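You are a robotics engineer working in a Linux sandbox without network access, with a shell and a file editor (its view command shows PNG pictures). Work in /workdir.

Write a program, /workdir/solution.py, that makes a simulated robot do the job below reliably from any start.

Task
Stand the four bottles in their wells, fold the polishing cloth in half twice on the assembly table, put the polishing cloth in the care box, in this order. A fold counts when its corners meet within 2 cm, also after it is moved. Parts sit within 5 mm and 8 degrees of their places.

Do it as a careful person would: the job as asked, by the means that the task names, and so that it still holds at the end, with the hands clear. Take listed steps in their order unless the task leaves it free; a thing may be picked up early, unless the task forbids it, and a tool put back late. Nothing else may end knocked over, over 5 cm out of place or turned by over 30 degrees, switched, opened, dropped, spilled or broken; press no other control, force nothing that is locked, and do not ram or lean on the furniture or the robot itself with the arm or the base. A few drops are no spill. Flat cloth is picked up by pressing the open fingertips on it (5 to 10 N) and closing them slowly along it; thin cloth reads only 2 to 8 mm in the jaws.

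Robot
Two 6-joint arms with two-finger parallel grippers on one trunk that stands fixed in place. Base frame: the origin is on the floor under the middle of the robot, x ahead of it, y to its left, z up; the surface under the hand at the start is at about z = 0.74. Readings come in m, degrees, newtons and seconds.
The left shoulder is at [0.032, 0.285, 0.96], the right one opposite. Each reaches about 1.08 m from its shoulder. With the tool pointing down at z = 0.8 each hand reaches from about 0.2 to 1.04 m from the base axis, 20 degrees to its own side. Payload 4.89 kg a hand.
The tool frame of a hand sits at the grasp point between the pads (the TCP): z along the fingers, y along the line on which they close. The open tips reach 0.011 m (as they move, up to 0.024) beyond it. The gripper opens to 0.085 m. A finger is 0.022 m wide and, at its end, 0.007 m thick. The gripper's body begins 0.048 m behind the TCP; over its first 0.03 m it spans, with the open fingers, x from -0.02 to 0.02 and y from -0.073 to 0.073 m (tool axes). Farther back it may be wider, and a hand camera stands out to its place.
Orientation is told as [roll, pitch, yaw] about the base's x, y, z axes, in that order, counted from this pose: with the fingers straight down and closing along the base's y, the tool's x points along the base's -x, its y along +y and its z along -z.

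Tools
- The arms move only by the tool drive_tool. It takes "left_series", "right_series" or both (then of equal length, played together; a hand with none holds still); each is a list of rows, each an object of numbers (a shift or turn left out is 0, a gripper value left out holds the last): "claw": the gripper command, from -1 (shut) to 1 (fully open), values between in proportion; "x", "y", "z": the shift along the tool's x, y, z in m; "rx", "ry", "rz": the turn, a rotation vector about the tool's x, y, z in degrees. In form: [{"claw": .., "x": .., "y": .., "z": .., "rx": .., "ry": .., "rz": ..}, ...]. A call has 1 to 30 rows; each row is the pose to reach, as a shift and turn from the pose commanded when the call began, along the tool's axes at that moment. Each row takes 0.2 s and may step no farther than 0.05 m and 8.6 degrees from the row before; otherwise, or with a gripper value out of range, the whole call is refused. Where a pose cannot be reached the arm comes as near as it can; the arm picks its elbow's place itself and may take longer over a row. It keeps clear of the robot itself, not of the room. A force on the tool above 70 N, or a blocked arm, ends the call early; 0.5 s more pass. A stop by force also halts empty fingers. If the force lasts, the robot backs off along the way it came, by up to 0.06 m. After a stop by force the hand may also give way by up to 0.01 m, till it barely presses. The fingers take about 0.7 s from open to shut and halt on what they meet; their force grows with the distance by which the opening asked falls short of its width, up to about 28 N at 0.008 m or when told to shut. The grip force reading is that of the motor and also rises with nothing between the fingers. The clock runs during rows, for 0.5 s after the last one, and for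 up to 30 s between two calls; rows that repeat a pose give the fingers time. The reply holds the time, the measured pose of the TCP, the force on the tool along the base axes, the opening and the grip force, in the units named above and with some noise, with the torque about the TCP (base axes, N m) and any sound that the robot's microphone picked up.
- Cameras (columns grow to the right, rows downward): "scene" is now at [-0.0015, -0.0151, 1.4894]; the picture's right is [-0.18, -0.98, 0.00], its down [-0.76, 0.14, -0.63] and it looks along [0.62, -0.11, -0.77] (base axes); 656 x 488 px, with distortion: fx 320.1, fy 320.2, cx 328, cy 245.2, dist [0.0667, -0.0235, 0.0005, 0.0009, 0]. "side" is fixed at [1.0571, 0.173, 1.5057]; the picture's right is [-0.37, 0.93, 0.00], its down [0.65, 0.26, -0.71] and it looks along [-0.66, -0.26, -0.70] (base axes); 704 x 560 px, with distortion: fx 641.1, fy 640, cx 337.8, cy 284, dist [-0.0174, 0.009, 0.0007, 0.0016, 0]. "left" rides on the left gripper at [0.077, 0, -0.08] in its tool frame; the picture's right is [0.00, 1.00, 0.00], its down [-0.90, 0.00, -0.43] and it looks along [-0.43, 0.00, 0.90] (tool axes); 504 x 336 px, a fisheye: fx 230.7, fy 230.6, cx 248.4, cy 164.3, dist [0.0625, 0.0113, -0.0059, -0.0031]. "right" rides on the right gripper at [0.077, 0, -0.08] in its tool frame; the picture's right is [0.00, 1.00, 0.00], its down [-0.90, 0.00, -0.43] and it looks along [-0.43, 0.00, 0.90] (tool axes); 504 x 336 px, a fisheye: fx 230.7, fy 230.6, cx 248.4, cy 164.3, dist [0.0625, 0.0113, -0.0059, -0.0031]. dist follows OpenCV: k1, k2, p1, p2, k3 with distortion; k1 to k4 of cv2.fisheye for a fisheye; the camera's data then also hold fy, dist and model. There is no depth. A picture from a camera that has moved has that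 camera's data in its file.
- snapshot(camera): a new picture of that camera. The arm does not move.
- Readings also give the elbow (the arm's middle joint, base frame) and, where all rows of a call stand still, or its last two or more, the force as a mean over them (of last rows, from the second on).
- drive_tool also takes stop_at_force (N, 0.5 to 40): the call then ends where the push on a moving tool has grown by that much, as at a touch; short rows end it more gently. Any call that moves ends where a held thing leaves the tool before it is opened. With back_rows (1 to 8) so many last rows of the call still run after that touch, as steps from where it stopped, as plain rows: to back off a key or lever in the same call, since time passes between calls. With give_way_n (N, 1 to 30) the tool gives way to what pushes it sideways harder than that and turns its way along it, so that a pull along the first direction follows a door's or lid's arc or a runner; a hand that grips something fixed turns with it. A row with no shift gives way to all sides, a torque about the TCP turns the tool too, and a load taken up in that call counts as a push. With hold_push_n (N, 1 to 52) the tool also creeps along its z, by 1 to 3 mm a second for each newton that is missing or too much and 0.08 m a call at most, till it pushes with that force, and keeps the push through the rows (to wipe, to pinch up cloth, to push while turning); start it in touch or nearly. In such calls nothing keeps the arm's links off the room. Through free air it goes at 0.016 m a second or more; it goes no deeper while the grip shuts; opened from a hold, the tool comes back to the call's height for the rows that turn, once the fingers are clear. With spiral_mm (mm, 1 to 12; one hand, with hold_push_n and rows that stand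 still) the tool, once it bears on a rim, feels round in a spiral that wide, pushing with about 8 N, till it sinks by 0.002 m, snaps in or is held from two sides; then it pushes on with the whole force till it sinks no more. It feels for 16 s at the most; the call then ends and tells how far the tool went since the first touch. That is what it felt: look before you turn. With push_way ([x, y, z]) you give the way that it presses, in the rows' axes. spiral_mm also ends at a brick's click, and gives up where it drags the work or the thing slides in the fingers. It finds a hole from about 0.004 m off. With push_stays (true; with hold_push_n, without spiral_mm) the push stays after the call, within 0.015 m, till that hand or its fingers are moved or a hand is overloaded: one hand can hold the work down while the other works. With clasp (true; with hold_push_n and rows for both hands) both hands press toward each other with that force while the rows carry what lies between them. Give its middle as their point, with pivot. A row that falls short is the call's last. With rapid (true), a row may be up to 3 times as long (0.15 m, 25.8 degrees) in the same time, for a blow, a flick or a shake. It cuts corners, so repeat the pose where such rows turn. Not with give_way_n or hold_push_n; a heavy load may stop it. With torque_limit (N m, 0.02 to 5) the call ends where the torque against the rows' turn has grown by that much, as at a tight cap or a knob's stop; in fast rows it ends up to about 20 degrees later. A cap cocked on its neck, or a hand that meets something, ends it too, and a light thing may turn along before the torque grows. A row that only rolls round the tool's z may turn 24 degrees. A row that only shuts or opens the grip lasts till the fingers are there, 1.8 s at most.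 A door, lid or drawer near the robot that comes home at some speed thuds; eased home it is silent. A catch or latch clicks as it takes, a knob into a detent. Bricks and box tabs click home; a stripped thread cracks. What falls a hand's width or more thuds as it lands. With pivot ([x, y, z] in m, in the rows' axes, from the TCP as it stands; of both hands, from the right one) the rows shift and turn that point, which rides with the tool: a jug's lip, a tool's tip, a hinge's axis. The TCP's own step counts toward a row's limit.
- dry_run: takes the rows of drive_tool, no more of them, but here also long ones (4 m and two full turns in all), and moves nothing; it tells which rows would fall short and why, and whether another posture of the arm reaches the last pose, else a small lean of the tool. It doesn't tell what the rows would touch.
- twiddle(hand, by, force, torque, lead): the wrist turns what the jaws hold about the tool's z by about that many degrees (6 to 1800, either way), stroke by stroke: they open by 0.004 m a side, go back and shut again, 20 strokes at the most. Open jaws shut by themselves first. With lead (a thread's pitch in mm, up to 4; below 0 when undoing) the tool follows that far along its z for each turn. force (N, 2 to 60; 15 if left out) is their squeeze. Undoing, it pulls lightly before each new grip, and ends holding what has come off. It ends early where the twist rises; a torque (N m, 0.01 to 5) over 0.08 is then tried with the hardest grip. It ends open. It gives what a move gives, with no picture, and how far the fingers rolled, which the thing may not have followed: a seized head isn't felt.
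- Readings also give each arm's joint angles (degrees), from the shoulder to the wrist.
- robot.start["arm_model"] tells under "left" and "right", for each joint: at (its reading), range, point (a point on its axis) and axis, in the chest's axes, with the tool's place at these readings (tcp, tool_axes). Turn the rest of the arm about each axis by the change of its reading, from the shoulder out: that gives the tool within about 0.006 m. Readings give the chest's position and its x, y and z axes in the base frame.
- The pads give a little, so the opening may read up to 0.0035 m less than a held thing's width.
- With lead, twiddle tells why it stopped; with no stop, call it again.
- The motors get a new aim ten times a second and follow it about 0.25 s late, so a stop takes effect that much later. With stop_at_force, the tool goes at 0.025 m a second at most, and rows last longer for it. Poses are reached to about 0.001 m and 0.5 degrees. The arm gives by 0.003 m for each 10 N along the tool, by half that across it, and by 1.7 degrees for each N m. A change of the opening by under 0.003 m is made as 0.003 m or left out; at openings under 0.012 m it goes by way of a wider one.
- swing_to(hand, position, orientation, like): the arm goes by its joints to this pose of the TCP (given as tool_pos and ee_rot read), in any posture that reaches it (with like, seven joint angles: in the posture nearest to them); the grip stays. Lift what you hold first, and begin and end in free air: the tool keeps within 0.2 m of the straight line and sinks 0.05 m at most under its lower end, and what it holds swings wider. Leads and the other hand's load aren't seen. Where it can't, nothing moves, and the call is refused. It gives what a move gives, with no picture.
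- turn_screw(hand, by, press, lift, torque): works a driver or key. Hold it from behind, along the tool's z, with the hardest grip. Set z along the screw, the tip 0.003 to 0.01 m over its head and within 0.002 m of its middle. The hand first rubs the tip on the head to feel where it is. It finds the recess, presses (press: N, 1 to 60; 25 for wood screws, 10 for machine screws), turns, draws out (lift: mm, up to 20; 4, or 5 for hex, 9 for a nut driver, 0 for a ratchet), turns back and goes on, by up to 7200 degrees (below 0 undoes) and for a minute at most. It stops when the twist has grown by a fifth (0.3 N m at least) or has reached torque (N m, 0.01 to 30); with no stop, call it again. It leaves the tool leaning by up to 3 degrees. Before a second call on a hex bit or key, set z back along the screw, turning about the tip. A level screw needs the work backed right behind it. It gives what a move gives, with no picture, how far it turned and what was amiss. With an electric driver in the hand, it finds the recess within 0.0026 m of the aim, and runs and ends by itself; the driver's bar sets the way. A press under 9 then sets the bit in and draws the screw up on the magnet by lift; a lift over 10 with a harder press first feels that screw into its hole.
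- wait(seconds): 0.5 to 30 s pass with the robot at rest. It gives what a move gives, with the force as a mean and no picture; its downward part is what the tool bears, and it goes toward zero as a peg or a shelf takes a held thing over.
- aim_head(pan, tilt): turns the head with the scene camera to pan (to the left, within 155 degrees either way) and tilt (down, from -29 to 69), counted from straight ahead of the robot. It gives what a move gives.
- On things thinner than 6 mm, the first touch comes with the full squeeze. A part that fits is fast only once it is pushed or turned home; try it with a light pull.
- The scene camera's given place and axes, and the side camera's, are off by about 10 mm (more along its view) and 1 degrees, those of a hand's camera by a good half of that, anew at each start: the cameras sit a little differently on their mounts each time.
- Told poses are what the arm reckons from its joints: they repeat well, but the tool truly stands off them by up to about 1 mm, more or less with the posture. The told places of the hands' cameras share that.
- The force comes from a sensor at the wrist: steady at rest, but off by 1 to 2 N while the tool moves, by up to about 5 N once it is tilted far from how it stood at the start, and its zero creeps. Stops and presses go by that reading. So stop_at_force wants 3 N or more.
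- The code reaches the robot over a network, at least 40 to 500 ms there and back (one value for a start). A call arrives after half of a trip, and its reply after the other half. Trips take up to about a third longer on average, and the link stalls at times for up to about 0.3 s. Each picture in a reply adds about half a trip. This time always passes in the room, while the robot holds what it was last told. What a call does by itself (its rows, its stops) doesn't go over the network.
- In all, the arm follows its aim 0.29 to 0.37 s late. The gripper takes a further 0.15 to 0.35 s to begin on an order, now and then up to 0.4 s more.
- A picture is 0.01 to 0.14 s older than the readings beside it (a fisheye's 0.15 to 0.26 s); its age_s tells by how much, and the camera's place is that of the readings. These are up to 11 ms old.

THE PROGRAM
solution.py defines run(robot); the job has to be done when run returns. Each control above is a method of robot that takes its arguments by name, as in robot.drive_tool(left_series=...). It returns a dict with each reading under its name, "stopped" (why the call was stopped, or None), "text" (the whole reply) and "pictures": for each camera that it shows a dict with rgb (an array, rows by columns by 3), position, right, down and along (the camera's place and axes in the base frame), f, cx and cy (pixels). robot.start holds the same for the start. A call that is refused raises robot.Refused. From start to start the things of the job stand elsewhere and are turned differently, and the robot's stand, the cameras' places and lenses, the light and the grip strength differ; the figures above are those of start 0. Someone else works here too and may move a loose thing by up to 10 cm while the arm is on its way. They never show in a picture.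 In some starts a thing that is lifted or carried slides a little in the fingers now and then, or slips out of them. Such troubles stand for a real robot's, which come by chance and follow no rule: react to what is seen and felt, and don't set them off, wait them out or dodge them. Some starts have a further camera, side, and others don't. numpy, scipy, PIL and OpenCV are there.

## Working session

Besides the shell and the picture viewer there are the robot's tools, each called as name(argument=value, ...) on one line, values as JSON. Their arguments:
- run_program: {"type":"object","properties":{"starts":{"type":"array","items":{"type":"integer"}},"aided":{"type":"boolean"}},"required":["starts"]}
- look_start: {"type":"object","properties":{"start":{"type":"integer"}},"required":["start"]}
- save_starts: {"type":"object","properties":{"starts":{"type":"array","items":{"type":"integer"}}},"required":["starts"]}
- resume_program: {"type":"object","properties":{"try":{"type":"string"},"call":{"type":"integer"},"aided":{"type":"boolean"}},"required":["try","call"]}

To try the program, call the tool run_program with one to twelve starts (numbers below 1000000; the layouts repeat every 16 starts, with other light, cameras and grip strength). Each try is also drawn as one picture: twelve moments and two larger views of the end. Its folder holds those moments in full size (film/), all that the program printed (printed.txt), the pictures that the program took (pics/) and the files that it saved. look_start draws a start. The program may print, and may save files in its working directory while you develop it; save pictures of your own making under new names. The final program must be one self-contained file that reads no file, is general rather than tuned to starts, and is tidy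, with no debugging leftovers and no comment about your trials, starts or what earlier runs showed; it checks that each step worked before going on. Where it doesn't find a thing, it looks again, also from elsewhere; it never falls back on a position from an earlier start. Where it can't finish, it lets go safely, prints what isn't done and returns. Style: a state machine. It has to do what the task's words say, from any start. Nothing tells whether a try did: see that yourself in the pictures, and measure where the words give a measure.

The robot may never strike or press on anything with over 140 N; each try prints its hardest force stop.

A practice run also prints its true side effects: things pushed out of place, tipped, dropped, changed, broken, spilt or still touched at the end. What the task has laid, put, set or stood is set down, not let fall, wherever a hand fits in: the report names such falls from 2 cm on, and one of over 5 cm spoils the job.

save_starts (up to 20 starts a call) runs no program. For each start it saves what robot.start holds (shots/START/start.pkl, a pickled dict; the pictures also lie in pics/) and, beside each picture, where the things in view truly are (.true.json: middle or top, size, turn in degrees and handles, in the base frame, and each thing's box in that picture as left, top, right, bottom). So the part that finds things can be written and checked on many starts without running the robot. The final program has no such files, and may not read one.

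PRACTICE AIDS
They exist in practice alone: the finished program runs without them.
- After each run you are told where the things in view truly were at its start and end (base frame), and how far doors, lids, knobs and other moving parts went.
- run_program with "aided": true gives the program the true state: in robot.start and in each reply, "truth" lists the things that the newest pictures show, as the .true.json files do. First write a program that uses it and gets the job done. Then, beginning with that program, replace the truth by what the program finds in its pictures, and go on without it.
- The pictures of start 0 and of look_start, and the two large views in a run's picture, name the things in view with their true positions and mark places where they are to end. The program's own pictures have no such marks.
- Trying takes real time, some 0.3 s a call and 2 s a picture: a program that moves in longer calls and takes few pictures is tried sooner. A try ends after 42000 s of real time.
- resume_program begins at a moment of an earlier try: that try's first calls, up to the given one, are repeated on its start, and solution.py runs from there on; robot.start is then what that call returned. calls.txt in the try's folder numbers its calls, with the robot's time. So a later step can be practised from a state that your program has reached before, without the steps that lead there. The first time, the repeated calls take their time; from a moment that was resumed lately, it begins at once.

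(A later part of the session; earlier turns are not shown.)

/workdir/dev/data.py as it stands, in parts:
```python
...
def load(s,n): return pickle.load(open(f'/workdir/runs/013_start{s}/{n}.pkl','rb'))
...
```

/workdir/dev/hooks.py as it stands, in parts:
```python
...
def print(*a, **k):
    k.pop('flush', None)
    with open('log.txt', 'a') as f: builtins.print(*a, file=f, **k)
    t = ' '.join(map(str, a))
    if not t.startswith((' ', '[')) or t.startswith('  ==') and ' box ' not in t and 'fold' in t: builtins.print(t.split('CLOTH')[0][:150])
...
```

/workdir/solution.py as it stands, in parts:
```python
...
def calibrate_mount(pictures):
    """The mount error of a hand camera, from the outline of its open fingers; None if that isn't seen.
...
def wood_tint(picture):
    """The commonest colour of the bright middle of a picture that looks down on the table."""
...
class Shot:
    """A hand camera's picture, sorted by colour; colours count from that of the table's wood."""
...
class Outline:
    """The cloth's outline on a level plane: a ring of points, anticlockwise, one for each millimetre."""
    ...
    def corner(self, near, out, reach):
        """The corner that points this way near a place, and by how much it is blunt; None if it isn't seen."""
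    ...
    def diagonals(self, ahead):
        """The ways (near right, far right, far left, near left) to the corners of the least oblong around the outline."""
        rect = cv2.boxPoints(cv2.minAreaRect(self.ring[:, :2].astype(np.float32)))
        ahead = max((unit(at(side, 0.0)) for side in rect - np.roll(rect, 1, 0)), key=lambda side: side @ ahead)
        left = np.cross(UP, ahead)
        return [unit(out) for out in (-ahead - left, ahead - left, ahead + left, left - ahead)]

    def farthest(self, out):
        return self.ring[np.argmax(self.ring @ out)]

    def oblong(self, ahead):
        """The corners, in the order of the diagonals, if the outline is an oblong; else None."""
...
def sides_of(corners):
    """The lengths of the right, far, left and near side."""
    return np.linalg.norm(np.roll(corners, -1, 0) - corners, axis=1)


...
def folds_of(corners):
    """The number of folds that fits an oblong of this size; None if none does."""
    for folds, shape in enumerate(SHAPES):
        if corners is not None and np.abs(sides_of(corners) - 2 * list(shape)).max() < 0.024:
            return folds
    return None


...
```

run_program(starts=[200,201,202,203,204,205,206,207,208,209,210,211])

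```text
start 200: the program ran to its end; ended at 399 s after 181 calls; force stops 0; side effects: none; picture: runs/088_start200/film.png
truly, at the start (base frame, m): sealer bottle middle [0.524, -0.221, 0.806], turned -132.0 degrees; cleaner bottle middle [0.693, -0.215, 0.814], turned -55.0 degrees; polish bottle middle [0.613, -0.273, 0.799], turned -37.0 degrees; filler bottle middle [0.438, -0.213, 0.793], turned -34.0 degrees; polishing cloth middle [0.567, -0.041, 0.765], its own corners [[0.618, 0.04, 0.744], [0.584, -0.06, 0.742], [0.465, 0.023, 0.744], [0.671, -0.08, 0.751]], 21% lying open; assembly table top [0.76, -0.24, 0.74], turned -90.0 degrees; care box top [0.534, -0.435, 0.756], turned -90.0 degrees; care box middle [0.57, -0.435, 0.774], turned -90.0 degrees; care kit board middle [0.57, -0.38, 0.746], turned -90.0 degrees; purple t-shirt middle [0.737, -0.808, 0.784], its own corners (two of the hem, then the upper outer ends) [[0.745, -0.902, 0.743], [0.719, -0.798, 0.742], [0.866, -0.889, 0.752], [0.678, -0.877, 0.741]], the middle of its top edge [0.769, -0.698, 0.745], 12% lying open
truly, at the end (base frame, m): sealer bottle middle [0.686, -0.352, 0.81], turned -122.0 degrees; cleaner bottle middle [0.687, -0.411, 0.818], turned -56.0 degrees; polish bottle middle [0.687, -0.47, 0.803], turned -68.0 degrees; filler bottle middle [0.687, -0.521, 0.797], turned -30.0 degrees; polishing cloth middle [0.531, -0.414, 0.769], its own corners [[0.47, -0.327, 0.778], [0.469, -0.331, 0.759], [0.475, -0.325, 0.765], [0.477, -0.325, 0.771]], 27% lying open; assembly table top [0.76, -0.24, 0.74], turned -90.0 degrees; care box top [0.534, -0.434, 0.756], turned -90.0 degrees; care kit board middle [0.57, -0.38, 0.746], turned -90.0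 degrees; care box middle [0.57, -0.434, 0.774], turned -90.0 degrees
insert_bottle: stopped in row 4 (right hand): the held thing left the tool; the commanded pose is now the measured one
Done.

start 201: the program ran to its end; ended at 363 s after 165 calls; force stops 0; side effects: none; picture: runs/088_start201/film.png
truly, at the start (base frame, m): sealer bottle middle [0.487, -0.223, 0.806], turned -108.0 degrees; cleaner bottle middle [0.642, -0.2, 0.814], turned -90.0 degrees; polish bottle middle [0.57, -0.208, 0.799], turned -80.0 degrees; filler bottle middle [0.383, -0.109, 0.754], turned 0.0 degrees; polishing cloth middle [0.514, 0.013, 0.765], its own corners [[0.541, 0.105, 0.744], [0.536, 0.0, 0.742], [0.398, 0.048, 0.744], [0.625, 0.004, 0.751]], 21% lying open; assembly table top [0.71, -0.19, 0.74], turned -90.0 degrees; care box top [0.484, -0.385, 0.756], turned -90.0 degrees; care box middle [0.52, -0.385, 0.774], turned -90.0 degrees; care kit board middle [0.52, -0.33, 0.746], turned -90.0 degrees; purple t-shirt middle [0.687, -0.758, 0.784], its own corners (two of the hem, then the upper outer ends) [[0.695, -0.852, 0.743], [0.669, -0.748, 0.742], [0.816, -0.839, 0.752], [0.628, -0.827, 0.741]], the middle of its top edge [0.719, -0.648, 0.745], 12% lying open
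truly, at the end (base frame, m): sealer bottle middle [0.636, -0.302, 0.81], turned -101.0 degrees; cleaner bottle middle [0.636, -0.363, 0.818], turned -80.0 degrees; polish bottle middle [0.637, -0.42, 0.803], turned -90.0 degrees; filler bottle middle [0.637, -0.47, 0.797], turned -73.0 degrees; polishing cloth middle [0.479, -0.365, 0.769], its own corners [[0.413, -0.287, 0.779], [0.418, -0.277, 0.759], [0.42, -0.276, 0.764], [0.42, -0.278, 0.773]], 28% lying open; assembly table top [0.71, -0.19, 0.74], turned -90.0 degrees; care box top [0.484, -0.385, 0.756], turned -90.0 degrees; care box middle [0.52, -0.385, 0.774], turned -90.0 degrees; care kit board middle [0.52, -0.33, 0.746], turned -90.0 degrees
Done.

start 202: the program ran to its end; ended at 546 s after 210 calls; force stops 0; side effects: none; picture: runs/088_start202/film.png
truly, at the start (base frame, m): sealer bottle middle [0.49, -0.268, 0.806], turned -116.0 degrees; cleaner bottle middle [0.829, -0.2, 0.765], turned -88.0 degrees; polish bottle middle [0.561, -0.127, 0.757], turned -1.0 degrees; filler bottle middle [0.434, -0.159, 0.754], turned 180.0 degrees; polishing cloth middle [0.625, -0.009, 0.765], its own corners [[0.7, 0.051, 0.744], [0.635, -0.032, 0.742], [0.55, 0.086, 0.744], [0.711, -0.079, 0.751]], 21% lying open; assembly table top [0.76, -0.24, 0.74], turned -90.0 degrees; care box top [0.534, -0.435, 0.756], turned -90.0 degrees; care box middle [0.57, -0.435, 0.774], turned -90.0 degrees; care kit board middle [0.57, -0.38, 0.746], turned -90.0 degrees; purple t-shirt middle [0.737, -0.808, 0.784], its own corners (two of the hem, then the upper outer ends) [[0.745, -0.902, 0.743], [0.719, -0.798, 0.742], [0.866, -0.889, 0.752], [0.678, -0.877, 0.741]], the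 middle of its top edge [0.769, -0.698, 0.745], 12% lying open
truly, at the end (base frame, m): sealer bottle middle [0.686, -0.352, 0.81], turned -81.0 degrees; cleaner bottle middle [0.687, -0.412, 0.818], turned -144.0 degrees; polish bottle middle [0.687, -0.47, 0.803], turned -55.0 degrees; filler bottle middle [0.687, -0.52, 0.797], turned 95.0 degrees; polishing cloth middle [0.536, -0.411, 0.769], its own corners [[0.468, -0.326, 0.779], [0.477, -0.325, 0.759], [0.479, -0.326, 0.765], [0.486, -0.325, 0.772]], 26% lying open; assembly table top [0.76, -0.24, 0.74], turned -90.0 degrees; care box top [0.534, -0.435, 0.756], turned -90.0 degrees; care kit board middle [0.57, -0.38, 0.746], turned -90.0 degrees; care box middle [0.57, -0.435, 0.774], turned -90.0 degrees
insert_bottle: stopped in row 5 (right hand): the held thing left the tool; the commanded pose is now the measured one
Done.

start 203: the program ran to its end; ended at 409 s after 177 calls; force stops 0; side effects: none; picture: runs/088_start203/film.png
truly, at the start (base frame, m): sealer bottle middle [0.676, -0.107, 0.806], turned 94.0 degrees; cleaner bottle middle [0.567, 0.052, 0.765], turned 178.0 degrees; polish bottle middle [0.401, 0.009, 0.757], turned 0.0 degrees; filler bottle middle [0.563, -0.137, 0.793], turned 61.0 degrees; polishing cloth middle [0.539, 0.174, 0.765], its own corners [[0.616, 0.23, 0.744], [0.548, 0.15, 0.742], [0.468, 0.272, 0.744], [0.622, 0.099, 0.751]], 21% lying open; assembly table top [0.71, -0.09, 0.74], turned -90.0 degrees; care box top [0.484, -0.285, 0.756], turned -90.0 degrees; care box middle [0.52, -0.285, 0.774], turned -90.0 degrees; care kit board middle [0.52, -0.23, 0.746], turned -90.0 degrees; purple t-shirt middle [0.687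, -0.658, 0.784], its own corners (two of the hem, then the upper outer ends) [[0.695, -0.752, 0.743], [0.669, -0.648, 0.742], [0.816, -0.739, 0.752], [0.628, -0.727, 0.741]], the middle of its top edge [0.719, -0.548, 0.745], 12% lying open
truly, at the end (base frame, m): sealer bottle middle [0.636, -0.202, 0.81], turned 104.0 degrees; cleaner bottle middle [0.637, -0.262, 0.818], turned 103.0 degrees; polish bottle middle [0.637, -0.32, 0.803], turned -147.0 degrees; filler bottle middle [0.636, -0.37, 0.797], turned 71.0 degrees; polishing cloth middle [0.476, -0.257, 0.769], its own corners [[0.408, -0.176, 0.779], [0.414, -0.175, 0.759], [0.419, -0.175, 0.765], [0.416, -0.175, 0.772]], 27% lying open; assembly table top [0.71, -0.09, 0.74], turned -90.0 degrees; care box top [0.484, -0.285, 0.756], turned -90.0 degrees; care box middle [0.52, -0.285, 0.774], turned -90.0 degrees; care kit board middle [0.52, -0.23, 0.746], turned -90.0 degrees; purple t-shirt middle [0.687, -0.658, 0.784], its own corners (two of the hem, then the upper outer ends) [[0.695, -0.752, 0.743], [0.669, -0.648, 0.742], [0.816, -0.739, 0.752], [0.628, -0.727, 0.741]], the middle of its top edge [0.719, -0.548, 0.745], 12% lying open
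Done.

start 204: the program ran to its end; ended at 442 s after 193 calls; force stops 0; side effects: none; picture: runs/088_start204/film.png
truly, at the start (base frame, m): sealer bottle middle [0.409, -0.124, 0.761], turned -167.0 degrees; cleaner bottle middle [0.4, -0.264, 0.814], turned 177.0 degrees; polish bottle middle [0.585, -0.231, 0.799], turned 86.0 degrees; filler bottle middle [0.378, -0.157, 0.754], turned 15.0 degrees; polishing cloth middle [0.534, -0.053, 0.764], its own corners [[0.563, 0.038, 0.745], [0.555, -0.068, 0.742], [0.414, -0.011, 0.743], [0.644, -0.068, 0.751]], 22% lying open; assembly table top [0.71, -0.24, 0.74], turned -90.0 degrees; care box top [0.484, -0.435, 0.756], turned -90.0 degrees; care box middle [0.52, -0.435, 0.774], turned -90.0 degrees; care kit board middle [0.52, -0.38, 0.746], turned -90.0 degrees
truly, at the end (base frame, m): sealer bottle middle [0.636, -0.353, 0.81], turned 88.0 degrees; cleaner bottle middle [0.636, -0.413, 0.818], turned -163.0 degrees; polish bottle middle [0.637, -0.471, 0.803], turned 85.0 degrees; filler bottle middle [0.637, -0.52, 0.797], turned -123.0 degrees; polishing cloth middle [0.478, -0.405, 0.769], its own corners [[0.412, -0.327, 0.78], [0.405, -0.331, 0.759], [0.407, -0.326, 0.765], [0.413, -0.325, 0.771]], 27% lying open; assembly table top [0.71, -0.24, 0.74], turned -90.0 degrees; care box top [0.484, -0.435, 0.756], turned -90.0 degrees; care box middle [0.52, -0.435, 0.774], turned -90.0 degrees; care kit board middle [0.52, -0.38, 0.746], turned -90.0 degrees
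Done.

start 205: the program ran to its end; ended at 1265 s after 671 calls; force stops 0; side effects: none; picture: runs/088_start205/film.png
truly, at the start (base frame, m): sealer bottle middle [0.4, -0.296, 0.806], turned 2.0 degrees; cleaner bottle middle [0.661, -0.161, 0.765], turned -3.0 degrees; polish bottle middle [0.492, -0.302, 0.799], turned 136.0 degrees; filler bottle middle [0.313, -0.322, 0.793], turned -9.0 degrees; polishing cloth middle [0.465, -0.036, 0.765], its own corners [[0.541, 0.023, 0.744], [0.475, -0.059, 0.742], [0.391, 0.06, 0.744], [0.55, -0.108, 0.751]], 20% lying open; assembly table top [0.66, -0.29, 0.74], turned -90.0 degrees; care box top [0.434, -0.485, 0.756], turned -90.0 degrees; care box middle [0.47, -0.485, 0.774], turned -90.0 degrees; care kit board middle [0.47, -0.43, 0.746], turned -90.0 degrees; purple t-shirt middle [0.637, -0.858, 0.784], its own corners (two of the hem, then the upper outer ends) [[0.645, -0.952, 0.743], [0.619, -0.848, 0.742], [0.766, -0.939, 0.752], [0.578, -0.927, 0.741]], the middle of its top edge [0.669, -0.748, 0.745], 12% lying open
truly, at the end (base frame, m): sealer bottle middle [0.585, -0.404, 0.81], turned -28.0 degrees; cleaner bottle middle [0.586, -0.462, 0.818], turned -103.0 degrees; polish bottle middle [0.586, -0.521, 0.803], turned 106.0 degrees; filler bottle middle [0.586, -0.57, 0.797], turned 22.0 degrees; polishing cloth middle [0.624, -0.085, 0.751], its own corners [[0.545, -0.205, 0.743], [0.734, -0.164, 0.771], [0.687, 0.118, 0.745], [0.733, -0.15, 0.769]], 44% lying open; assembly table top [0.66, -0.29, 0.74], turned -90.0 degrees; care box top [0.434, -0.485, 0.756], turned -90.0 degrees; care box middle [0.47, -0.485, 0.774], turned -90.0 degrees; care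 kit board middle [0.47, -0.43, 0.746], turned -90.0 degrees
square_cloth: the right hand fell short
drag_cloth: the left hand fell short
Not done: the cloth is not folded twice; the cloth is not in the care box

start 206: the program ran to its end; ended at 412 s after 181 calls; force stops 0; side effects: none; picture: runs/088_start206/film.png
truly, at the start (base frame, m): sealer bottle middle [0.426, -0.113, 0.806], turned 90.0 degrees; cleaner bottle middle [0.623, -0.083, 0.814], turned 169.0 degrees; polish bottle middle [0.554, 0.018, 0.757], turned -179.0 degrees; filler bottle middle [0.487, -0.004, 0.754], turned -179.0 degrees; polishing cloth middle [0.577, 0.168, 0.765], its own corners [[0.631, 0.247, 0.744], [0.593, 0.149, 0.742], [0.478, 0.238, 0.744], [0.679, 0.125, 0.751]], 21% lying open; assembly table top [0.71, -0.09, 0.74], turned -90.0 degrees; care box top [0.484, -0.285, 0.756], turned -90.0 degrees; care box middle [0.52, -0.285, 0.774], turned -90.0 degrees; care kit board middle [0.52, -0.23, 0.746], turned -90.0 degrees
truly, at the end (base frame, m): sealer bottle middle [0.637, -0.202, 0.81], turned 90.0 degrees; cleaner bottle middle [0.637, -0.262, 0.818], turned 180.0 degrees; polish bottle middle [0.638, -0.32, 0.803], turned 46.0 degrees; filler bottle middle [0.637, -0.37, 0.797], turned 37.0 degrees; polishing cloth middle [0.484, -0.26, 0.769], its own corners [[0.412, -0.176, 0.778], [0.43, -0.175, 0.759], [0.429, -0.176, 0.766], [0.428, -0.175, 0.772]], 26% lying open; assembly table top [0.71, -0.09, 0.74], turned -90.0 degrees; care box top [0.484, -0.285, 0.756], turned -90.0 degrees; care box middle [0.52, -0.285, 0.774], turned -90.0 degrees; care kit board middle [0.52, -0.23, 0.746], turned -90.0 degrees;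 purple t-shirt middle [0.687, -0.658, 0.784], its own corners (two of the hem, then the upper outer ends) [[0.695, -0.752, 0.743], [0.669, -0.648, 0.742], [0.816, -0.739, 0.752], [0.628, -0.727, 0.741]], the middle of its top edge [0.719, -0.548, 0.745], 12% lying open
Done.

start 207: the program ran to its end; ended at 491 s after 179 calls; force stops 0; side effects: none; picture: runs/088_start207/film.png
truly, at the start (base frame, m): sealer bottle middle [0.593, -0.069, 0.761], turned -179.0 degrees; cleaner bottle middle [0.702, -0.196, 0.814], turned 83.0 degrees; polish bottle middle [0.519, -0.084, 0.757], turned 180.0 degrees; filler bottle middle [0.464, -0.177, 0.793], turned -70.0 degrees; polishing cloth middle [0.622, 0.039, 0.765], its own corners [[0.706, 0.086, 0.744], [0.629, 0.014, 0.742], [0.563, 0.144, 0.744], [0.696, -0.045, 0.751]], 21% lying open; assembly table top [0.76, -0.19, 0.74], turned -90.0 degrees; care box top [0.534, -0.385, 0.756], turned -90.0 degrees; care box middle [0.57, -0.385, 0.774], turned -90.0 degrees; care kit board middle [0.57, -0.33, 0.746], turned -90.0 degrees
truly, at the end (base frame, m): sealer bottle middle [0.687, -0.302, 0.81], turned 99.0 degrees; cleaner bottle middle [0.687, -0.362, 0.818], turned 93.0 degrees; polish bottle middle [0.687, -0.421, 0.803], turned 154.0 degrees; filler bottle middle [0.687, -0.472, 0.797], turned -60.0 degrees; polishing cloth middle [0.526, -0.357, 0.769], its own corners [[0.46, -0.276, 0.781], [0.464, -0.275, 0.759], [0.468, -0.275, 0.766], [0.468, -0.275, 0.772]], 26% lying open; assembly table top [0.76, -0.19, 0.74], turned -90.0 degrees; care box top [0.534, -0.385, 0.756], turned -90.0 degrees; care box middle [0.57, -0.385, 0.774], turned -90.0 degrees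; care kit board middle [0.57, -0.33, 0.746], turned -90.0 degrees
Done.

start 208: the program ran to its end; ended at 546 s after 248 calls; force stops 0; side effects: none; picture: runs/088_start208/film.png
truly, at the start (base frame, m): sealer bottle middle [0.554, -0.173, 0.806], turned 78.0 degrees; cleaner bottle middle [0.687, -0.127, 0.814], turned -17.0 degrees; polish bottle middle [0.613, -0.171, 0.799], turned -77.0 degrees; filler bottle middle [0.471, -0.179, 0.793], turned 16.0 degrees; polishing cloth middle [0.538, 0.115, 0.765], its own corners [[0.608, 0.18, 0.744], [0.549, 0.093, 0.742], [0.456, 0.205, 0.744], [0.628, 0.05, 0.751]], 20% lying open; assembly table top [0.76, -0.14, 0.74], turned -90.0 degrees; care box top [0.534, -0.335, 0.756], turned -90.0 degrees; care box middle [0.57, -0.335, 0.774], turned -90.0 degrees; care kit board middle [0.57, -0.28, 0.746], turned -90.0 degrees; purple t-shirt middle [0.737, -0.708, 0.784], its own corners (two of the hem, then the upper outer ends) [[0.745, -0.802, 0.743], [0.719, -0.698, 0.742], [0.866, -0.789, 0.752], [0.678, -0.777, 0.741]], the middle of its top edge [0.769, -0.598, 0.745], 12% lying open
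truly, at the end (base frame, m): sealer bottle middle [0.686, -0.254, 0.81], turned 18.0 degrees; cleaner bottle middle [0.687, -0.312, 0.818], turned 3.0 degrees; polish bottle middle [0.688, -0.371, 0.803], turned -117.0 degrees; filler bottle middle [0.687, -0.42, 0.797], turned 26.0 degrees; polishing cloth middle [0.532, -0.304, 0.769], its own corners [[0.466, -0.226, 0.783], [0.465, -0.225, 0.759], [0.469, -0.225, 0.765], [0.474, -0.225, 0.772]], 26% lying open; assembly table top [0.76, -0.14, 0.74], turned -90.0 degrees; care box top [0.535, -0.335, 0.756], turned -90.0 degrees; care box middle [0.571, -0.335, 0.774], turned -90.0 degrees; care kit board middle [0.57, -0.28, 0.746], turned -90.0 degrees
insert_bottle: the cleaner bottle does not go into its well
insert_bottle: the cleaner bottle does not go into its well
Done.

start 209: the program ran to its end; ended at 352 s after 181 calls; force stops 0; side effects: none; picture: runs/088_start209/film.png
truly, at the start (base frame, m): sealer bottle middle [0.524, -0.165, 0.761], turned 179.0 degrees; cleaner bottle middle [0.713, -0.323, 0.814], turned 178.0 degrees; polish bottle middle [0.617, -0.257, 0.799], turned -32.0 degrees; filler bottle middle [0.737, -0.208, 0.754], turned 178.0 degrees; polishing cloth middle [0.565, -0.058, 0.765], its own corners [[0.62, 0.021, 0.744], [0.581, -0.077, 0.742], [0.466, 0.012, 0.744], [0.667, -0.101, 0.751]], 21% lying open; assembly table top [0.81, -0.29, 0.74], turned -90.0 degrees; care box top [0.584, -0.485, 0.756], turned -90.0 degrees; care box middle [0.62, -0.485, 0.774], turned -90.0 degrees; care kit board middle [0.62, -0.43, 0.746], turned -90.0 degrees
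truly, at the end (base frame, m): sealer bottle middle [0.736, -0.401, 0.81], turned -164.0 degrees; cleaner bottle middle [0.737, -0.461, 0.818], turned -163.0 degrees; polish bottle middle [0.737, -0.519, 0.803], turned -32.0 degrees; filler bottle middle [0.737, -0.569, 0.797], turned 65.0 degrees; polishing cloth middle [0.579, -0.46, 0.769], its own corners [[0.514, -0.381, 0.781], [0.509, -0.379, 0.759], [0.514, -0.375, 0.766], [0.515, -0.376, 0.772]], 27% lying open; assembly table top [0.81, -0.29, 0.74], turned -90.0 degrees; care box top [0.584, -0.485, 0.756], turned -90.0 degrees; care kit board middle [0.62, -0.43, 0.746], turned -90.0 degrees; care box middle [0.62, -0.484, 0.774], turned -90.0 degrees
Done.

start 210: the program ran to its end; ended at 369 s after 151 calls; force stops 0; side effects: none; picture: runs/088_start210/film.png
truly, at the start (base frame, m): sealer bottle middle [0.532, -0.128, 0.806], turned 107.0 degrees; cleaner bottle middle [0.801, -0.075, 0.814], turned 165.0 degrees; polish bottle middle [0.609, -0.058, 0.799], turned -115.0 degrees; filler bottle middle [0.521, -0.061, 0.793], turned 83.0 degrees; polishing cloth middle [0.725, 0.173, 0.765], its own corners [[0.806, 0.222, 0.744], [0.731, 0.148, 0.742], [0.662, 0.277, 0.744], [0.8, 0.091, 0.751]], 21% lying open; assembly table top [0.86, -0.09, 0.74], turned -90.0 degrees; care box top [0.634, -0.285, 0.756], turned -90.0 degrees; care kit board middle [0.67, -0.23, 0.746], turned -90.0 degrees; care box middle [0.67, -0.285, 0.774], turned -90.0 degrees
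truly, at the end (base frame, m): sealer bottle middle [0.786, -0.202, 0.81], turned 116.0 degrees; cleaner bottle middle [0.787, -0.261, 0.818], turned 175.0 degrees; polish bottle middle [0.787, -0.321, 0.803], turned -125.0 degrees; filler bottle middle [0.786, -0.37, 0.797], turned 83.0 degrees; polishing cloth middle [0.632, -0.261, 0.769], its own corners [[0.565, -0.177, 0.792], [0.575, -0.175, 0.759], [0.582, -0.175, 0.765], [0.579, -0.175, 0.772]], 26% lying open; assembly table top [0.86, -0.09, 0.74], turned -90.0 degrees; care box top [0.634, -0.285, 0.756], turned -90.0 degrees; care box middle [0.67, -0.285, 0.774], turned -90.0 degrees; care kit board middle [0.67, -0.23, 0.746], turned -90.0 degrees
Done.

start 211: the program ran to its end; ended at 429 s after 202 calls; force stops 0; side effects: none; picture: runs/088_start211/film.png
truly, at the start (base frame, m): sealer bottle middle [0.524, -0.226, 0.806], turned -12.0 degrees; cleaner bottle middle [0.93, -0.192, 0.765], turned -91.0 degrees; polish bottle middle [0.69, -0.176, 0.799], turned 175.0 degrees; filler bottle middle [0.545, -0.106, 0.754], turned -176.0 degrees; polishing cloth middle [0.75, 0.028, 0.765], its own corners [[0.809, 0.103, 0.744], [0.765, 0.008, 0.742], [0.655, 0.104, 0.744], [0.849, -0.022, 0.751]], 21% lying open; assembly table top [0.86, -0.19, 0.74], turned -90.0 degrees; care box top [0.634, -0.385, 0.756], turned -90.0 degrees; care box middle [0.67, -0.385, 0.774], turned -90.0 degrees; care kit board middle [0.67, -0.33, 0.746], turned -90.0 degrees; purple t-shirt middle [0.837, -0.758, 0.784], its own corners (two of the hem, then the upper outer ends) [[0.845, -0.852, 0.743], [0.819, -0.748, 0.742], [0.966, -0.839, 0.752], [0.778, -0.827, 0.741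]], the middle of its top edge [0.869, -0.648, 0.745], 12% lying open
truly, at the end (base frame, m): sealer bottle middle [0.787, -0.302, 0.81], turned -1.0 degrees; cleaner bottle middle [0.787, -0.361, 0.818], turned 179.0 degrees; polish bottle middle [0.787, -0.421, 0.803], turned 135.0 degrees; filler bottle middle [0.787, -0.469, 0.797], turned -171.0 degrees; polishing cloth middle [0.627, -0.361, 0.768], its own corners [[0.561, -0.277, 0.779], [0.563, -0.277, 0.759], [0.569, -0.275, 0.766], [0.571, -0.275, 0.772]], 27% lying open; assembly table top [0.86, -0.19, 0.74], turned -90.0 degrees; care box top [0.634, -0.385, 0.756], turned -90.0 degrees; care kit board middle [0.67, -0.33, 0.746], turned -90.0 degrees; care box middle [0.67, -0.385, 0.774], turned -90.0 degrees
Done.
```

```bash
cd /workdir; ls runs/088_start205 runs/088_start205/pics | head -20; head -c 1500 runs/088_start205/calls.txt; echo; grep -n -i "short\|stop" runs/088_start205/calls.txt | cut -c1-260 | head -30
```

```text
runs/088_start205:
calls.txt
film
film.png
pics
printed.txt
solution.py

runs/088_start205/pics:
000_left.json
000_left.png
000_right.json
000_right.png
000_scene.json
000_scene.png
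000_side.json
000_side.png
002_left.json
002_left.png
003_right.json
1 3.0 s drive_tool
2 3.1 s snapshot
3 3.3 s snapshot
4 6.0 s drive_tool
5 6.2 s snapshot
6 6.3 s snapshot
7 8.5 s drive_tool
8 8.6 s snapshot
9 8.8 s snapshot
10 17.2 s drive_tool
11 19.0 s drive_tool
12 19.1 s snapshot
13 21.3 s drive_tool
14 21.4 s snapshot
15 23.6 s drive_tool
16 23.7 s snapshot
17 52.6 s drive_tool
18 52.7 s snapshot
19 54.1 s drive_tool
20 57.8 s drive_tool
21 59.7 s drive_tool
22 61.0 s drive_tool
23 61.1 s snapshot
24 65.2 s drive_tool
25 65.3 s snapshot
26 68.3 s snapshot
27 70.0 s drive_tool
28 71.1 s drive_tool
29 74.8 s drive_tool
30 76.2 s drive_tool
31 77.7 s drive_tool
32 77.8 s snapshot
33 85.9 s drive_tool
34 87.6 s drive_tool
35 87.7 s snapshot
36 89.1 s drive_tool
37 92.7 s drive_tool
38 94.2 s drive_tool
39 95.5 s drive_tool
40 95.6 s snapshot
41 99.8 s drive_tool
42 99.9 s snapshot
43 100.3 s snapshot
44 101.9 s drive_tool
45 103.0 s drive_tool
46 107.0 s drive_tool
47 108.7 s drive_tool
48 110.2 s drive_tool
49 110.3 s snapshot
50 117.1 s drive_tool
51 117.2 s snapshot
52 118.6 s drive_tool
53 121.7 s drive_tool
54 123.8 s drive_tool
55 125.1 s drive_tool
56 125.2 s snapshot
57 130.2 s drive_tool
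58 130.3 s snapshot
59 135.3 s drive_tool
60 138.5 s drive_tool
61 140.0 s drive_tool
62 141.7 s drive_tool
63 146.4 s drive_tool
64 146.5 s snapshot
65 147.7 s drive_tool
66 151.4 s drive_tool
67 153.5 s drive_tool
68 154.8 s drive_tool
69 154.9 s snapshot
70 159.3 s drive_tool
71 159.4 s snapshot
72 163.4 s snapshot
73 165.3 s drive_tool
74 166
```

View /workdir/runs/088_start205/film.png

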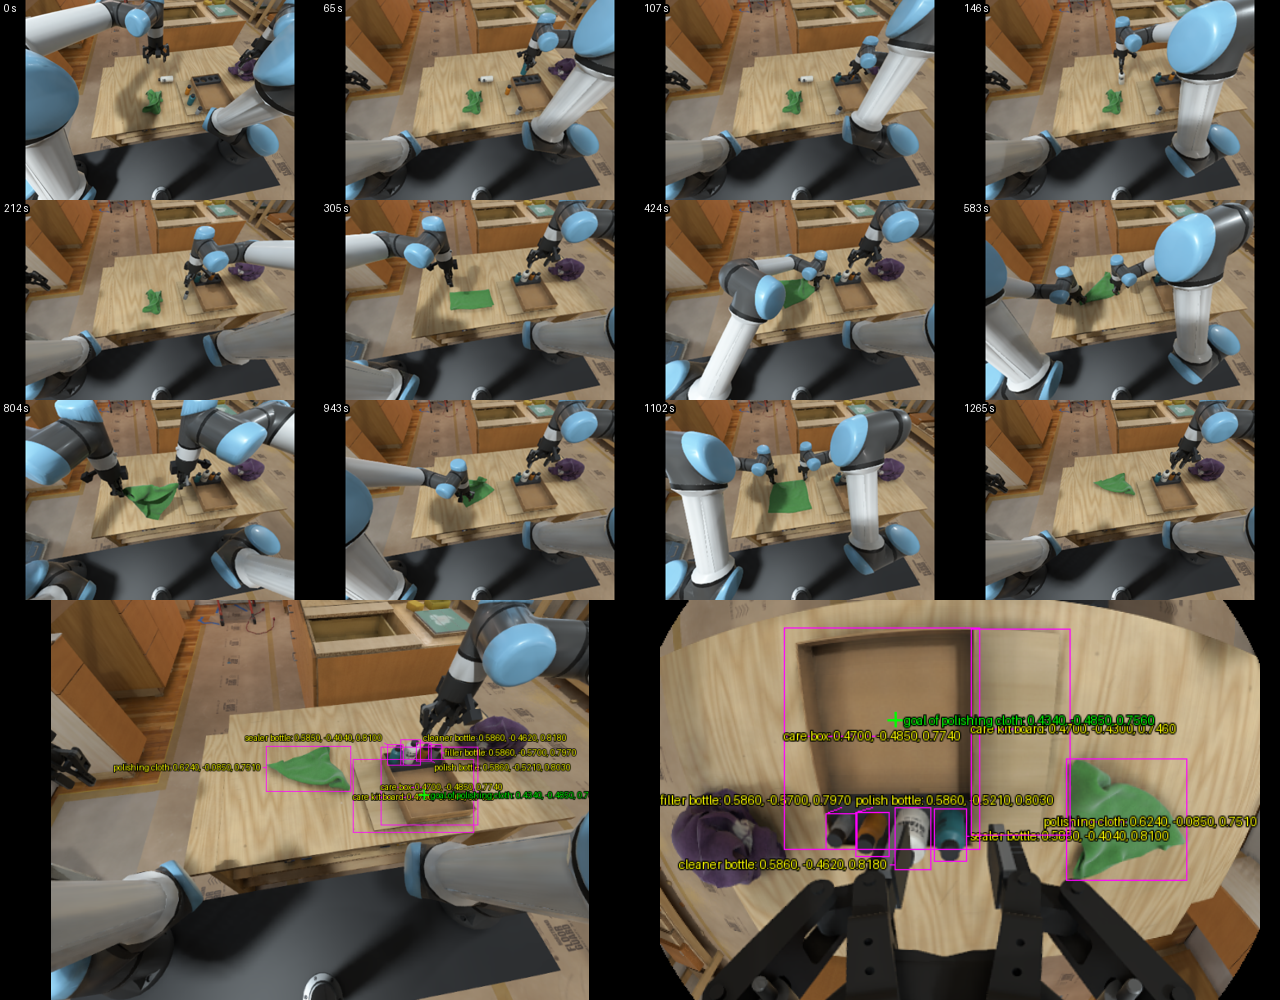

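```bash
cd /workdir; awk '$2>295 && $2<440' runs/088_start205/calls.txt | awk '{printf "%s:%s%s ", $1,$2,substr($4,1,1)}'; echo; ls runs/088_start205/pics | grep png | tr '\n' ' '; cat dev/vr.py dev/mont.py | head -40; cat runs/088_start205/pics/002_left.json
```

```text
142:296.4d 143:298.3d 144:300.4d 145:300.5s 146:300.7s 147:305.0d 148:307.8d 149:311.5d 150:313.8d 151:319.5d 152:323.6d 153:325.1d 154:326.3d 155:330.2d 156:330.3s 157:330.6s 158:334.8d 159:337.5d 160:337.6s 161:338.9d 162:340.2d 163:341.7d 164:347.7d 165:352.0d 166:353.5d 167:354.6d 168:358.6d 169:358.7s 170:358.9s 171:360.2d 172:360.4s 173:360.6s 174:364.8d 175:364.9s 176:365.2s 177:366.6d 178:368.0d 179:368.9d 180:369.9d 181:371.6d 182:375.6d 183:377.3d 184:381.1d 185:382.6d 186:383.7d 187:386.5d 188:386.6s 189:386.8s 190:390.0d 191:390.1s 192:390.4s 193:391.9d 194:393.2d 195:394.1d 196:395.0d 197:396.7d 198:400.7d 199:402.7d 200:406.2d 201:407.7d 202:408.8d 203:411.4d 204:411.5s 205:411.7s 206:416.0d 207:420.8d 208:422.9d 209:423.0s 210:424.2d 211:426.2d 212:427.1d 213:428.6d 214:433.1d 215:437.3d 216:438.8d 217:439.9d 
000_left.png 000_right.png 000_scene.png 000_side.png 002_left.png 003_right.png 006_left.png 007_right.png 009_left.png 010_right.png 014_right.png 016_right.png 019_right.png 022_right.png 028_right.png 031_right.png 032_right.png 040_right.png 044_right.png 050_right.png 053_right.png 054_right.png 061_right.png 064_right.png 070_right.png 072_right.png 080_right.png 086_right.png 088_right.png 089_right.png 098_right.png 102_right.png 107_right.png 110_right.png 118_right.png 123_right.png 126_right.png 127_right.png 133_right.png 136_left.png 137_right.png 139_left.png 140_right.png 142_left.png 143_right.png 155_left.png 156_right.png 158_left.png 159_right.png 165_left.png 166_right.png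 172_left.png 173_right.png 185_left.png 186_right.png 189_left.png 199_left.png 200_right.png 203_left.png 204_right.png 206_left.png 207_right.png 220_left.png 221_right.png 223_left.png 224_right.png 237_left.png 238_right.png 242_left.png 255_left.png 256_right.png 258_left.png 259_right.png 263_left.png 276_left.png 277_right.png 279_left.png 280_right.png 282_left.png 283_right.png 296_left.png 297_right.png 299_left.png 300_right.png 312_left.png 313_right.png 315_left.png 316_right.png 319_left.png 330_left.png 331_right.png 333_left.png 334_right.png 336_left.png 337_right.png 349_left.png 350_right.png 360_left.png 361_right.png 363_left.png 364_right.png 370_left.png 371_right.png 376_left.png 377_right.png 380_left.png 386_left.png 391_left.png 392_right.png 395_right.png 397_right.png 407_right.png 413_left.png 414_right.png 416_left.png 417_right.png 431_left.png 432_right.png 434_left.png 435_right.png 439_left.png 451_left.png 452_right.png 454_left.png 455_right.png 457_left.png 458_right.png 470_left.png 471_right.png 473_left.png 474_right.png 485_left.png 486_right.png 491_left.png 494_left.png 495_right.png 499_left.png 509_left.png 510_right.png 513_left.png 514_right.png 516_left.png 517_right.png 529_left.png 530_right.png 533_left.png 534_right.png 537_left.png 538_right.png 542_left.png 553_left.png 554_right.png 557_left.png 569_left.png 570_right.png 572_left.png 573_right.png 575_left.png 576_right.png 587_left.png 588_right.png 590_left.png 591_right.png 604_left.png 605_right.png 607_left.png 608_right.png 611_left.png 621_left.png 622_right.png 624_left.png 625_right.png 638_left.png 639_right.png 646_left.png 647_right.png 649_left.png 650_right.png 655_left.png 656_right.png 661_left.png 662_right.png 674_left.png 675_right.png 677_left.png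 678_right.png 680_left.png 682_left.png 683_right.png 685_left.png 687_left.png 688_right.png 692_left.png 705_left.png 706_right.png 708_left.png 709_right.png 711_left.png 712_right.png # raw crops: vr.py COLS run:pic ...
import sys; sys.path.insert(0,'/workdir/dev')
from data import *
S=lib(); ims=[]
for a in sys.argv[2:]:
    run,n=a.split(':'); run=glob.glob(f'/workdir/runs/{run}*')[0].split('/')[-1]
    sh,t,l=rshot(S,run,int(n)); k=2
    g=np.percentile(sh.rgb[...,1],97)
    im=cv2.resize(np.clip(sh.rgb*245/g,0,255).astype(np.uint8)[...,::-1],None,fx=k,fy=k,interpolation=cv2.INTER_CUBIC)
    c=tr(t or [],'polishing cloth')
    if c:
        for i,p in enumerate(c['own_corners']):
            u=tuple(int(round(v)) for v in (sh.lens.project(np.array(p))+0.5)*k-0.5); cv2.circle(im,u,2,(0,0,255),-1); cv2.putText(im,str(i),(u[0]+4,u[1]-4),0,0.5,(0,0,255))
    im=im[:480,180:-180].copy(); cv2.putText(im,a,(10,25),0,0.8,(255,0,0),2); ims.append(im)
show(ims,int(sys.argv[1]),min(648,1950//int(sys.argv[1])))
import sys, cv2, numpy as np, os
def mont(files,out,cols=2,w=800):
    ims=[]
    for f in files:
        im=cv2.imread(f) if isinstance(f,str) else f
        im=cv2.resize(im,(w,int(im.shape[0]*w/im.shape[1])),interpolation=cv2.INTER_CUBIC if w>im.shape[1] else cv2.INTER_AREA)
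        if isinstance(f,str): cv2.putText(im,os.path.basename(f)[:-4],(5,16),0,0.55,(0,0,255),2)
        ims.append(im)
    H=max(i.shape[0] for i in ims)
    ims=[cv2.copyMakeBorder(i,0,H-i.shape[0],0,0,cv2.BORDER_CONSTANT) for i in ims]
    while len(ims)%cols: ims.append(np.zeros_like(ims[0]))
    cv2.imwrite(out,np.vstack([np.hstack(ims[i:i+cols]) for i in range(0,len(ims),cols)]))
if __name__=='__main__':
    mont(sys.argv[3:],'/workdir/view/m.png',int(sys.argv[1]),int(sys.argv[2]))
{"position": [0.6069, 0.0951, 1.1776], "right": [0.0002, 1.0, 0.0021], "down": [0.9835, -0.0006, 0.1808], "along": [0.1808, 0.0021, -0.9835], "f": 230.7, "cx": 248.4, "cy": 164.3, "fy": 230.6, "dist": [0.0625, 0.0113, -0.0059, -0.0031], "model": "fisheye", "age_s": 0.232}
```

```bash
cd /workdir; P=runs/088_start205/pics; python3 dev/mont.py 5 390 $(for n in 136 155 172 185 199 203 220 237 255 258 276 279 296 299 312 315 330 333 349 360 363 370 376 391; do echo $P/${n}_left.png; done) $P/407_right.png
```

```text
(no output)
```

View /workdir/view/m.png

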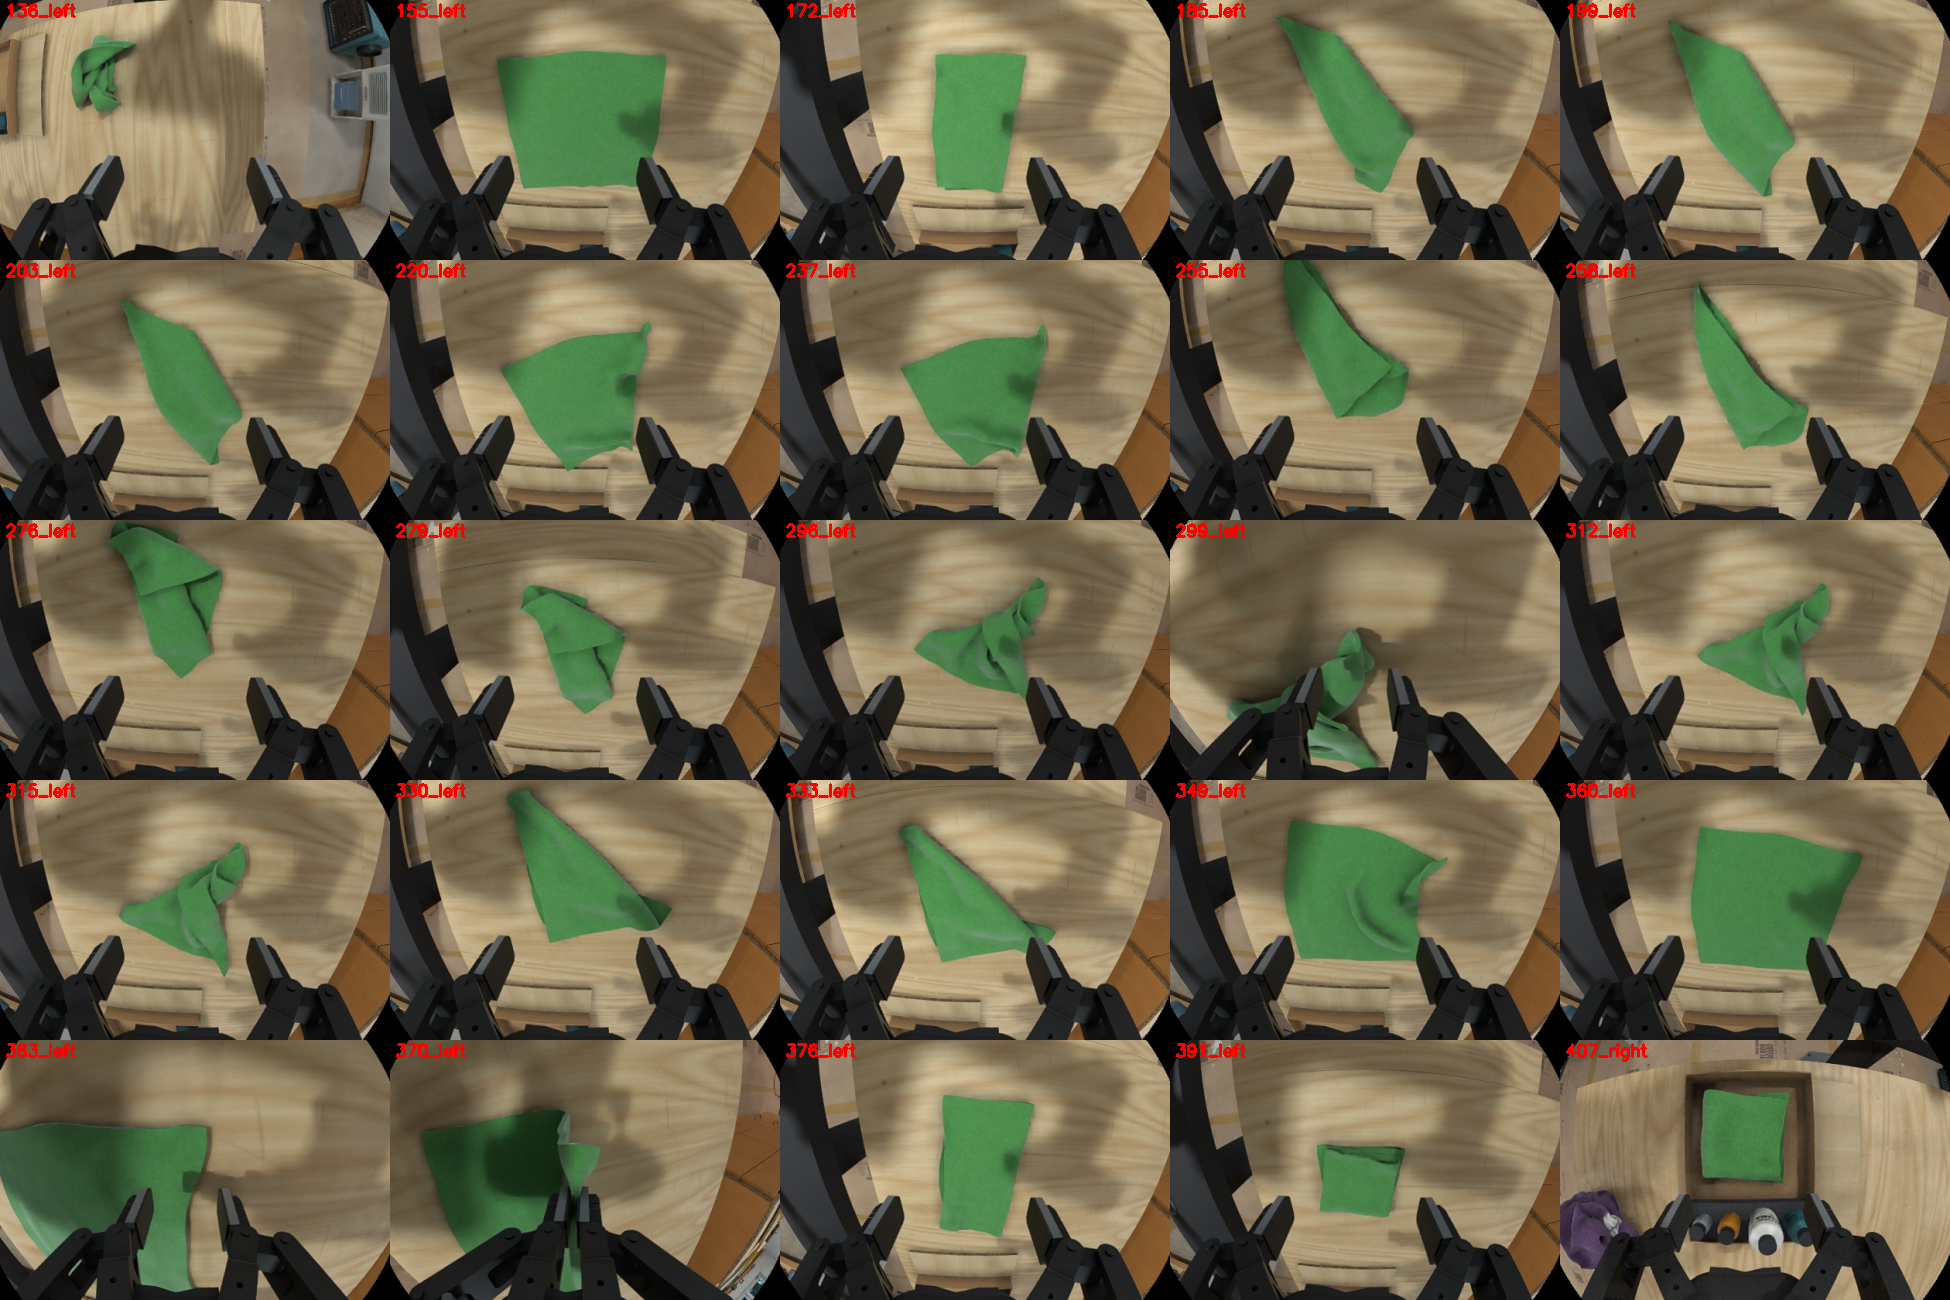

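```bash
cd /workdir; cat > dev/off.py <<'E'
# offline access to the pictures of an unaided run
import sys, json, glob, cv2, numpy as np
sys.path.insert(0, '/workdir')
import solution as S
np.set_printoptions(precision=4, suppress=True, linewidth=200)
class Run:
    def __init__(s, name):
        s.d = glob.glob('/workdir/runs/%s*' % name)[0] + '/pics/'; s.fix, s.tint = {}, {}
        for arm in ('left', 'right'):
            ns = [int(f.split('/')[-1][:3]) for f in sorted(glob.glob(s.d + '*_%s.png' % arm))][1:4]
            ps = [s.pic(n, arm) for n in ns][::-1]
            s.fix[arm], s.tint[arm] = S.calibrate_mount(ps), S.wood_tint(ps[0])
    def pic(s, n, arm=None):
        f = glob.glob(s.d + '%03d_%s.png' % (n, arm or '*'))[0]
        p = json.load(open(f[:-3] + 'json')); p['rgb'] = cv2.imread(f)[..., ::-1].copy(); p['arm'] = f.split('_')[-1][:-4]; return p
    def shot(s, n, w=0.085):
        p = s.pic(n); return S.Shot(p, s.fix[p['arm']], s.tint[p['arm']], w)
    def outline(s, *ns, z=S.TABLE + 0.004):
        shots = [s.shot(n) for n in ns]; c = np.mean([sh.lens.place for sh in shots], 0)
        return S.Outline(shots, z, c, 0.36)
E
cat > /tmp/a.py <<'E'
import sys; sys.path.insert(0,'/workdir/dev')
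from off import *
r=Run('088_start205')
for ns in ((155,156),(172,173),(360,361),(376,377),(391,392)):
    o=r.outline(*ns); c=o.oblong(S.AHEAD)
    print(ns,'area %.4f'%o.area, None if c is None else ((c[:,:2]*1000).round().tolist(), (S.sides_of(c)*1000).round()), S.folds_of(c))
    for out in o.diagonals(S.AHEAD): print('    ',o.corner(o.farthest(out),out,0.01))
for n,near,a,b in ((165,None,0,0),(166,None,0,0)): print(n, r.pic(n)['position'])
for n in (407,): print(r.pic(n)['position'])
E
python3 -B /tmp/a.py; P=runs/088_start205/pics; python3 dev/mont.py 3 640 $P/158_left.png $P/159_right.png $P/165_left.png $P/166_right.png $P/172_left.png $P/173_right.png
```

```text
(155, 156) area 0.0980 ([[406.0, -184.0], [711.0, -173.0], [716.0, 144.0], [400.0, 137.0]], array([305., 317., 316., 321.])) 0
     (array([ 0.4061, -0.1835,  0.    ]), np.float64(0.002538616142005783))
     (array([ 0.7109, -0.1732,  0.    ]), np.float64(0.0036249671239047556))
     (array([0.7156, 0.1441, 0.    ]), np.float64(0.0036792637944147786))
     (array([0.4   , 0.1373, 0.    ]), np.float64(0.0021268711213634317))
(172, 173) area 0.0521 None None
     (array([ 0.3975, -0.1585,  0.    ]), 0.02)
     (array([ 0.5597, -0.1688,  0.    ]), np.float64(0.0012362059687088328))
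     (array([0.5791, 0.147 , 0.    ]), np.float64(0.0021823156276203045))
     (array([0.4204, 0.1485, 0.    ]), np.float64(0.003509652428421763))
(360, 361) area 0.0964 ([[411.0, -144.0], [732.0, -173.0], [765.0, 134.0], [450.0, 173.0]], array([323., 309., 318., 320.])) 0
     (array([ 0.4107, -0.1444,  0.    ]), np.float64(0.003961392494069295))
     (array([ 0.7325, -0.1732,  0.    ]), np.float64(0.004171645337207295))
     (array([0.7651, 0.1339, 0.    ]), np.float64(0.007089782443108543))
     (array([0.4496, 0.1733, 0.    ]), np.float64(0.0026609503705920497))
(376, 377) area 0.0496 ([[416.0, -140.0], [574.0, -154.0], [608.0, 160.0], [446.0, 172.0]], array([158., 316., 162., 314.])) 1
     (array([ 0.4164, -0.1404,  0.    ]), np.float64(0.003441551414636774))
     (array([ 0.5737, -0.1544,  0.    ]), np.float64(0.0028724247232336866))
     (array([0.608 , 0.1595, 0.    ]), np.float64(0.002367223852938546))
     (array([0.4461, 0.172 , 0.    ]), np.float64(0.004561702873703356))
(391, 392) area 0.0253 ([[424.0, 4.0], [588.0, -8.0], [603.0, 147.0], [433.0, 154.0]], array([164., 156., 170., 150.])) 2
     (array([0.4244, 0.0037, 0.    ]), np.float64(0.0022859566540405717))
     (array([ 0.5876, -0.0077,  0.    ]), np.float64(0.0034814308110313404))
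     (array([0.6028, 0.1473, 0.    ]), np.float64(0.003219295953170322))
     (array([0.4329, 0.1536, 0.    ]), np.float64(0.004318126749550567))
165 [0.531, 0.1735, 0.9559]
166 [0.5289, -0.2069, 0.9568]
[0.464, -0.4846, 1.0797]
```

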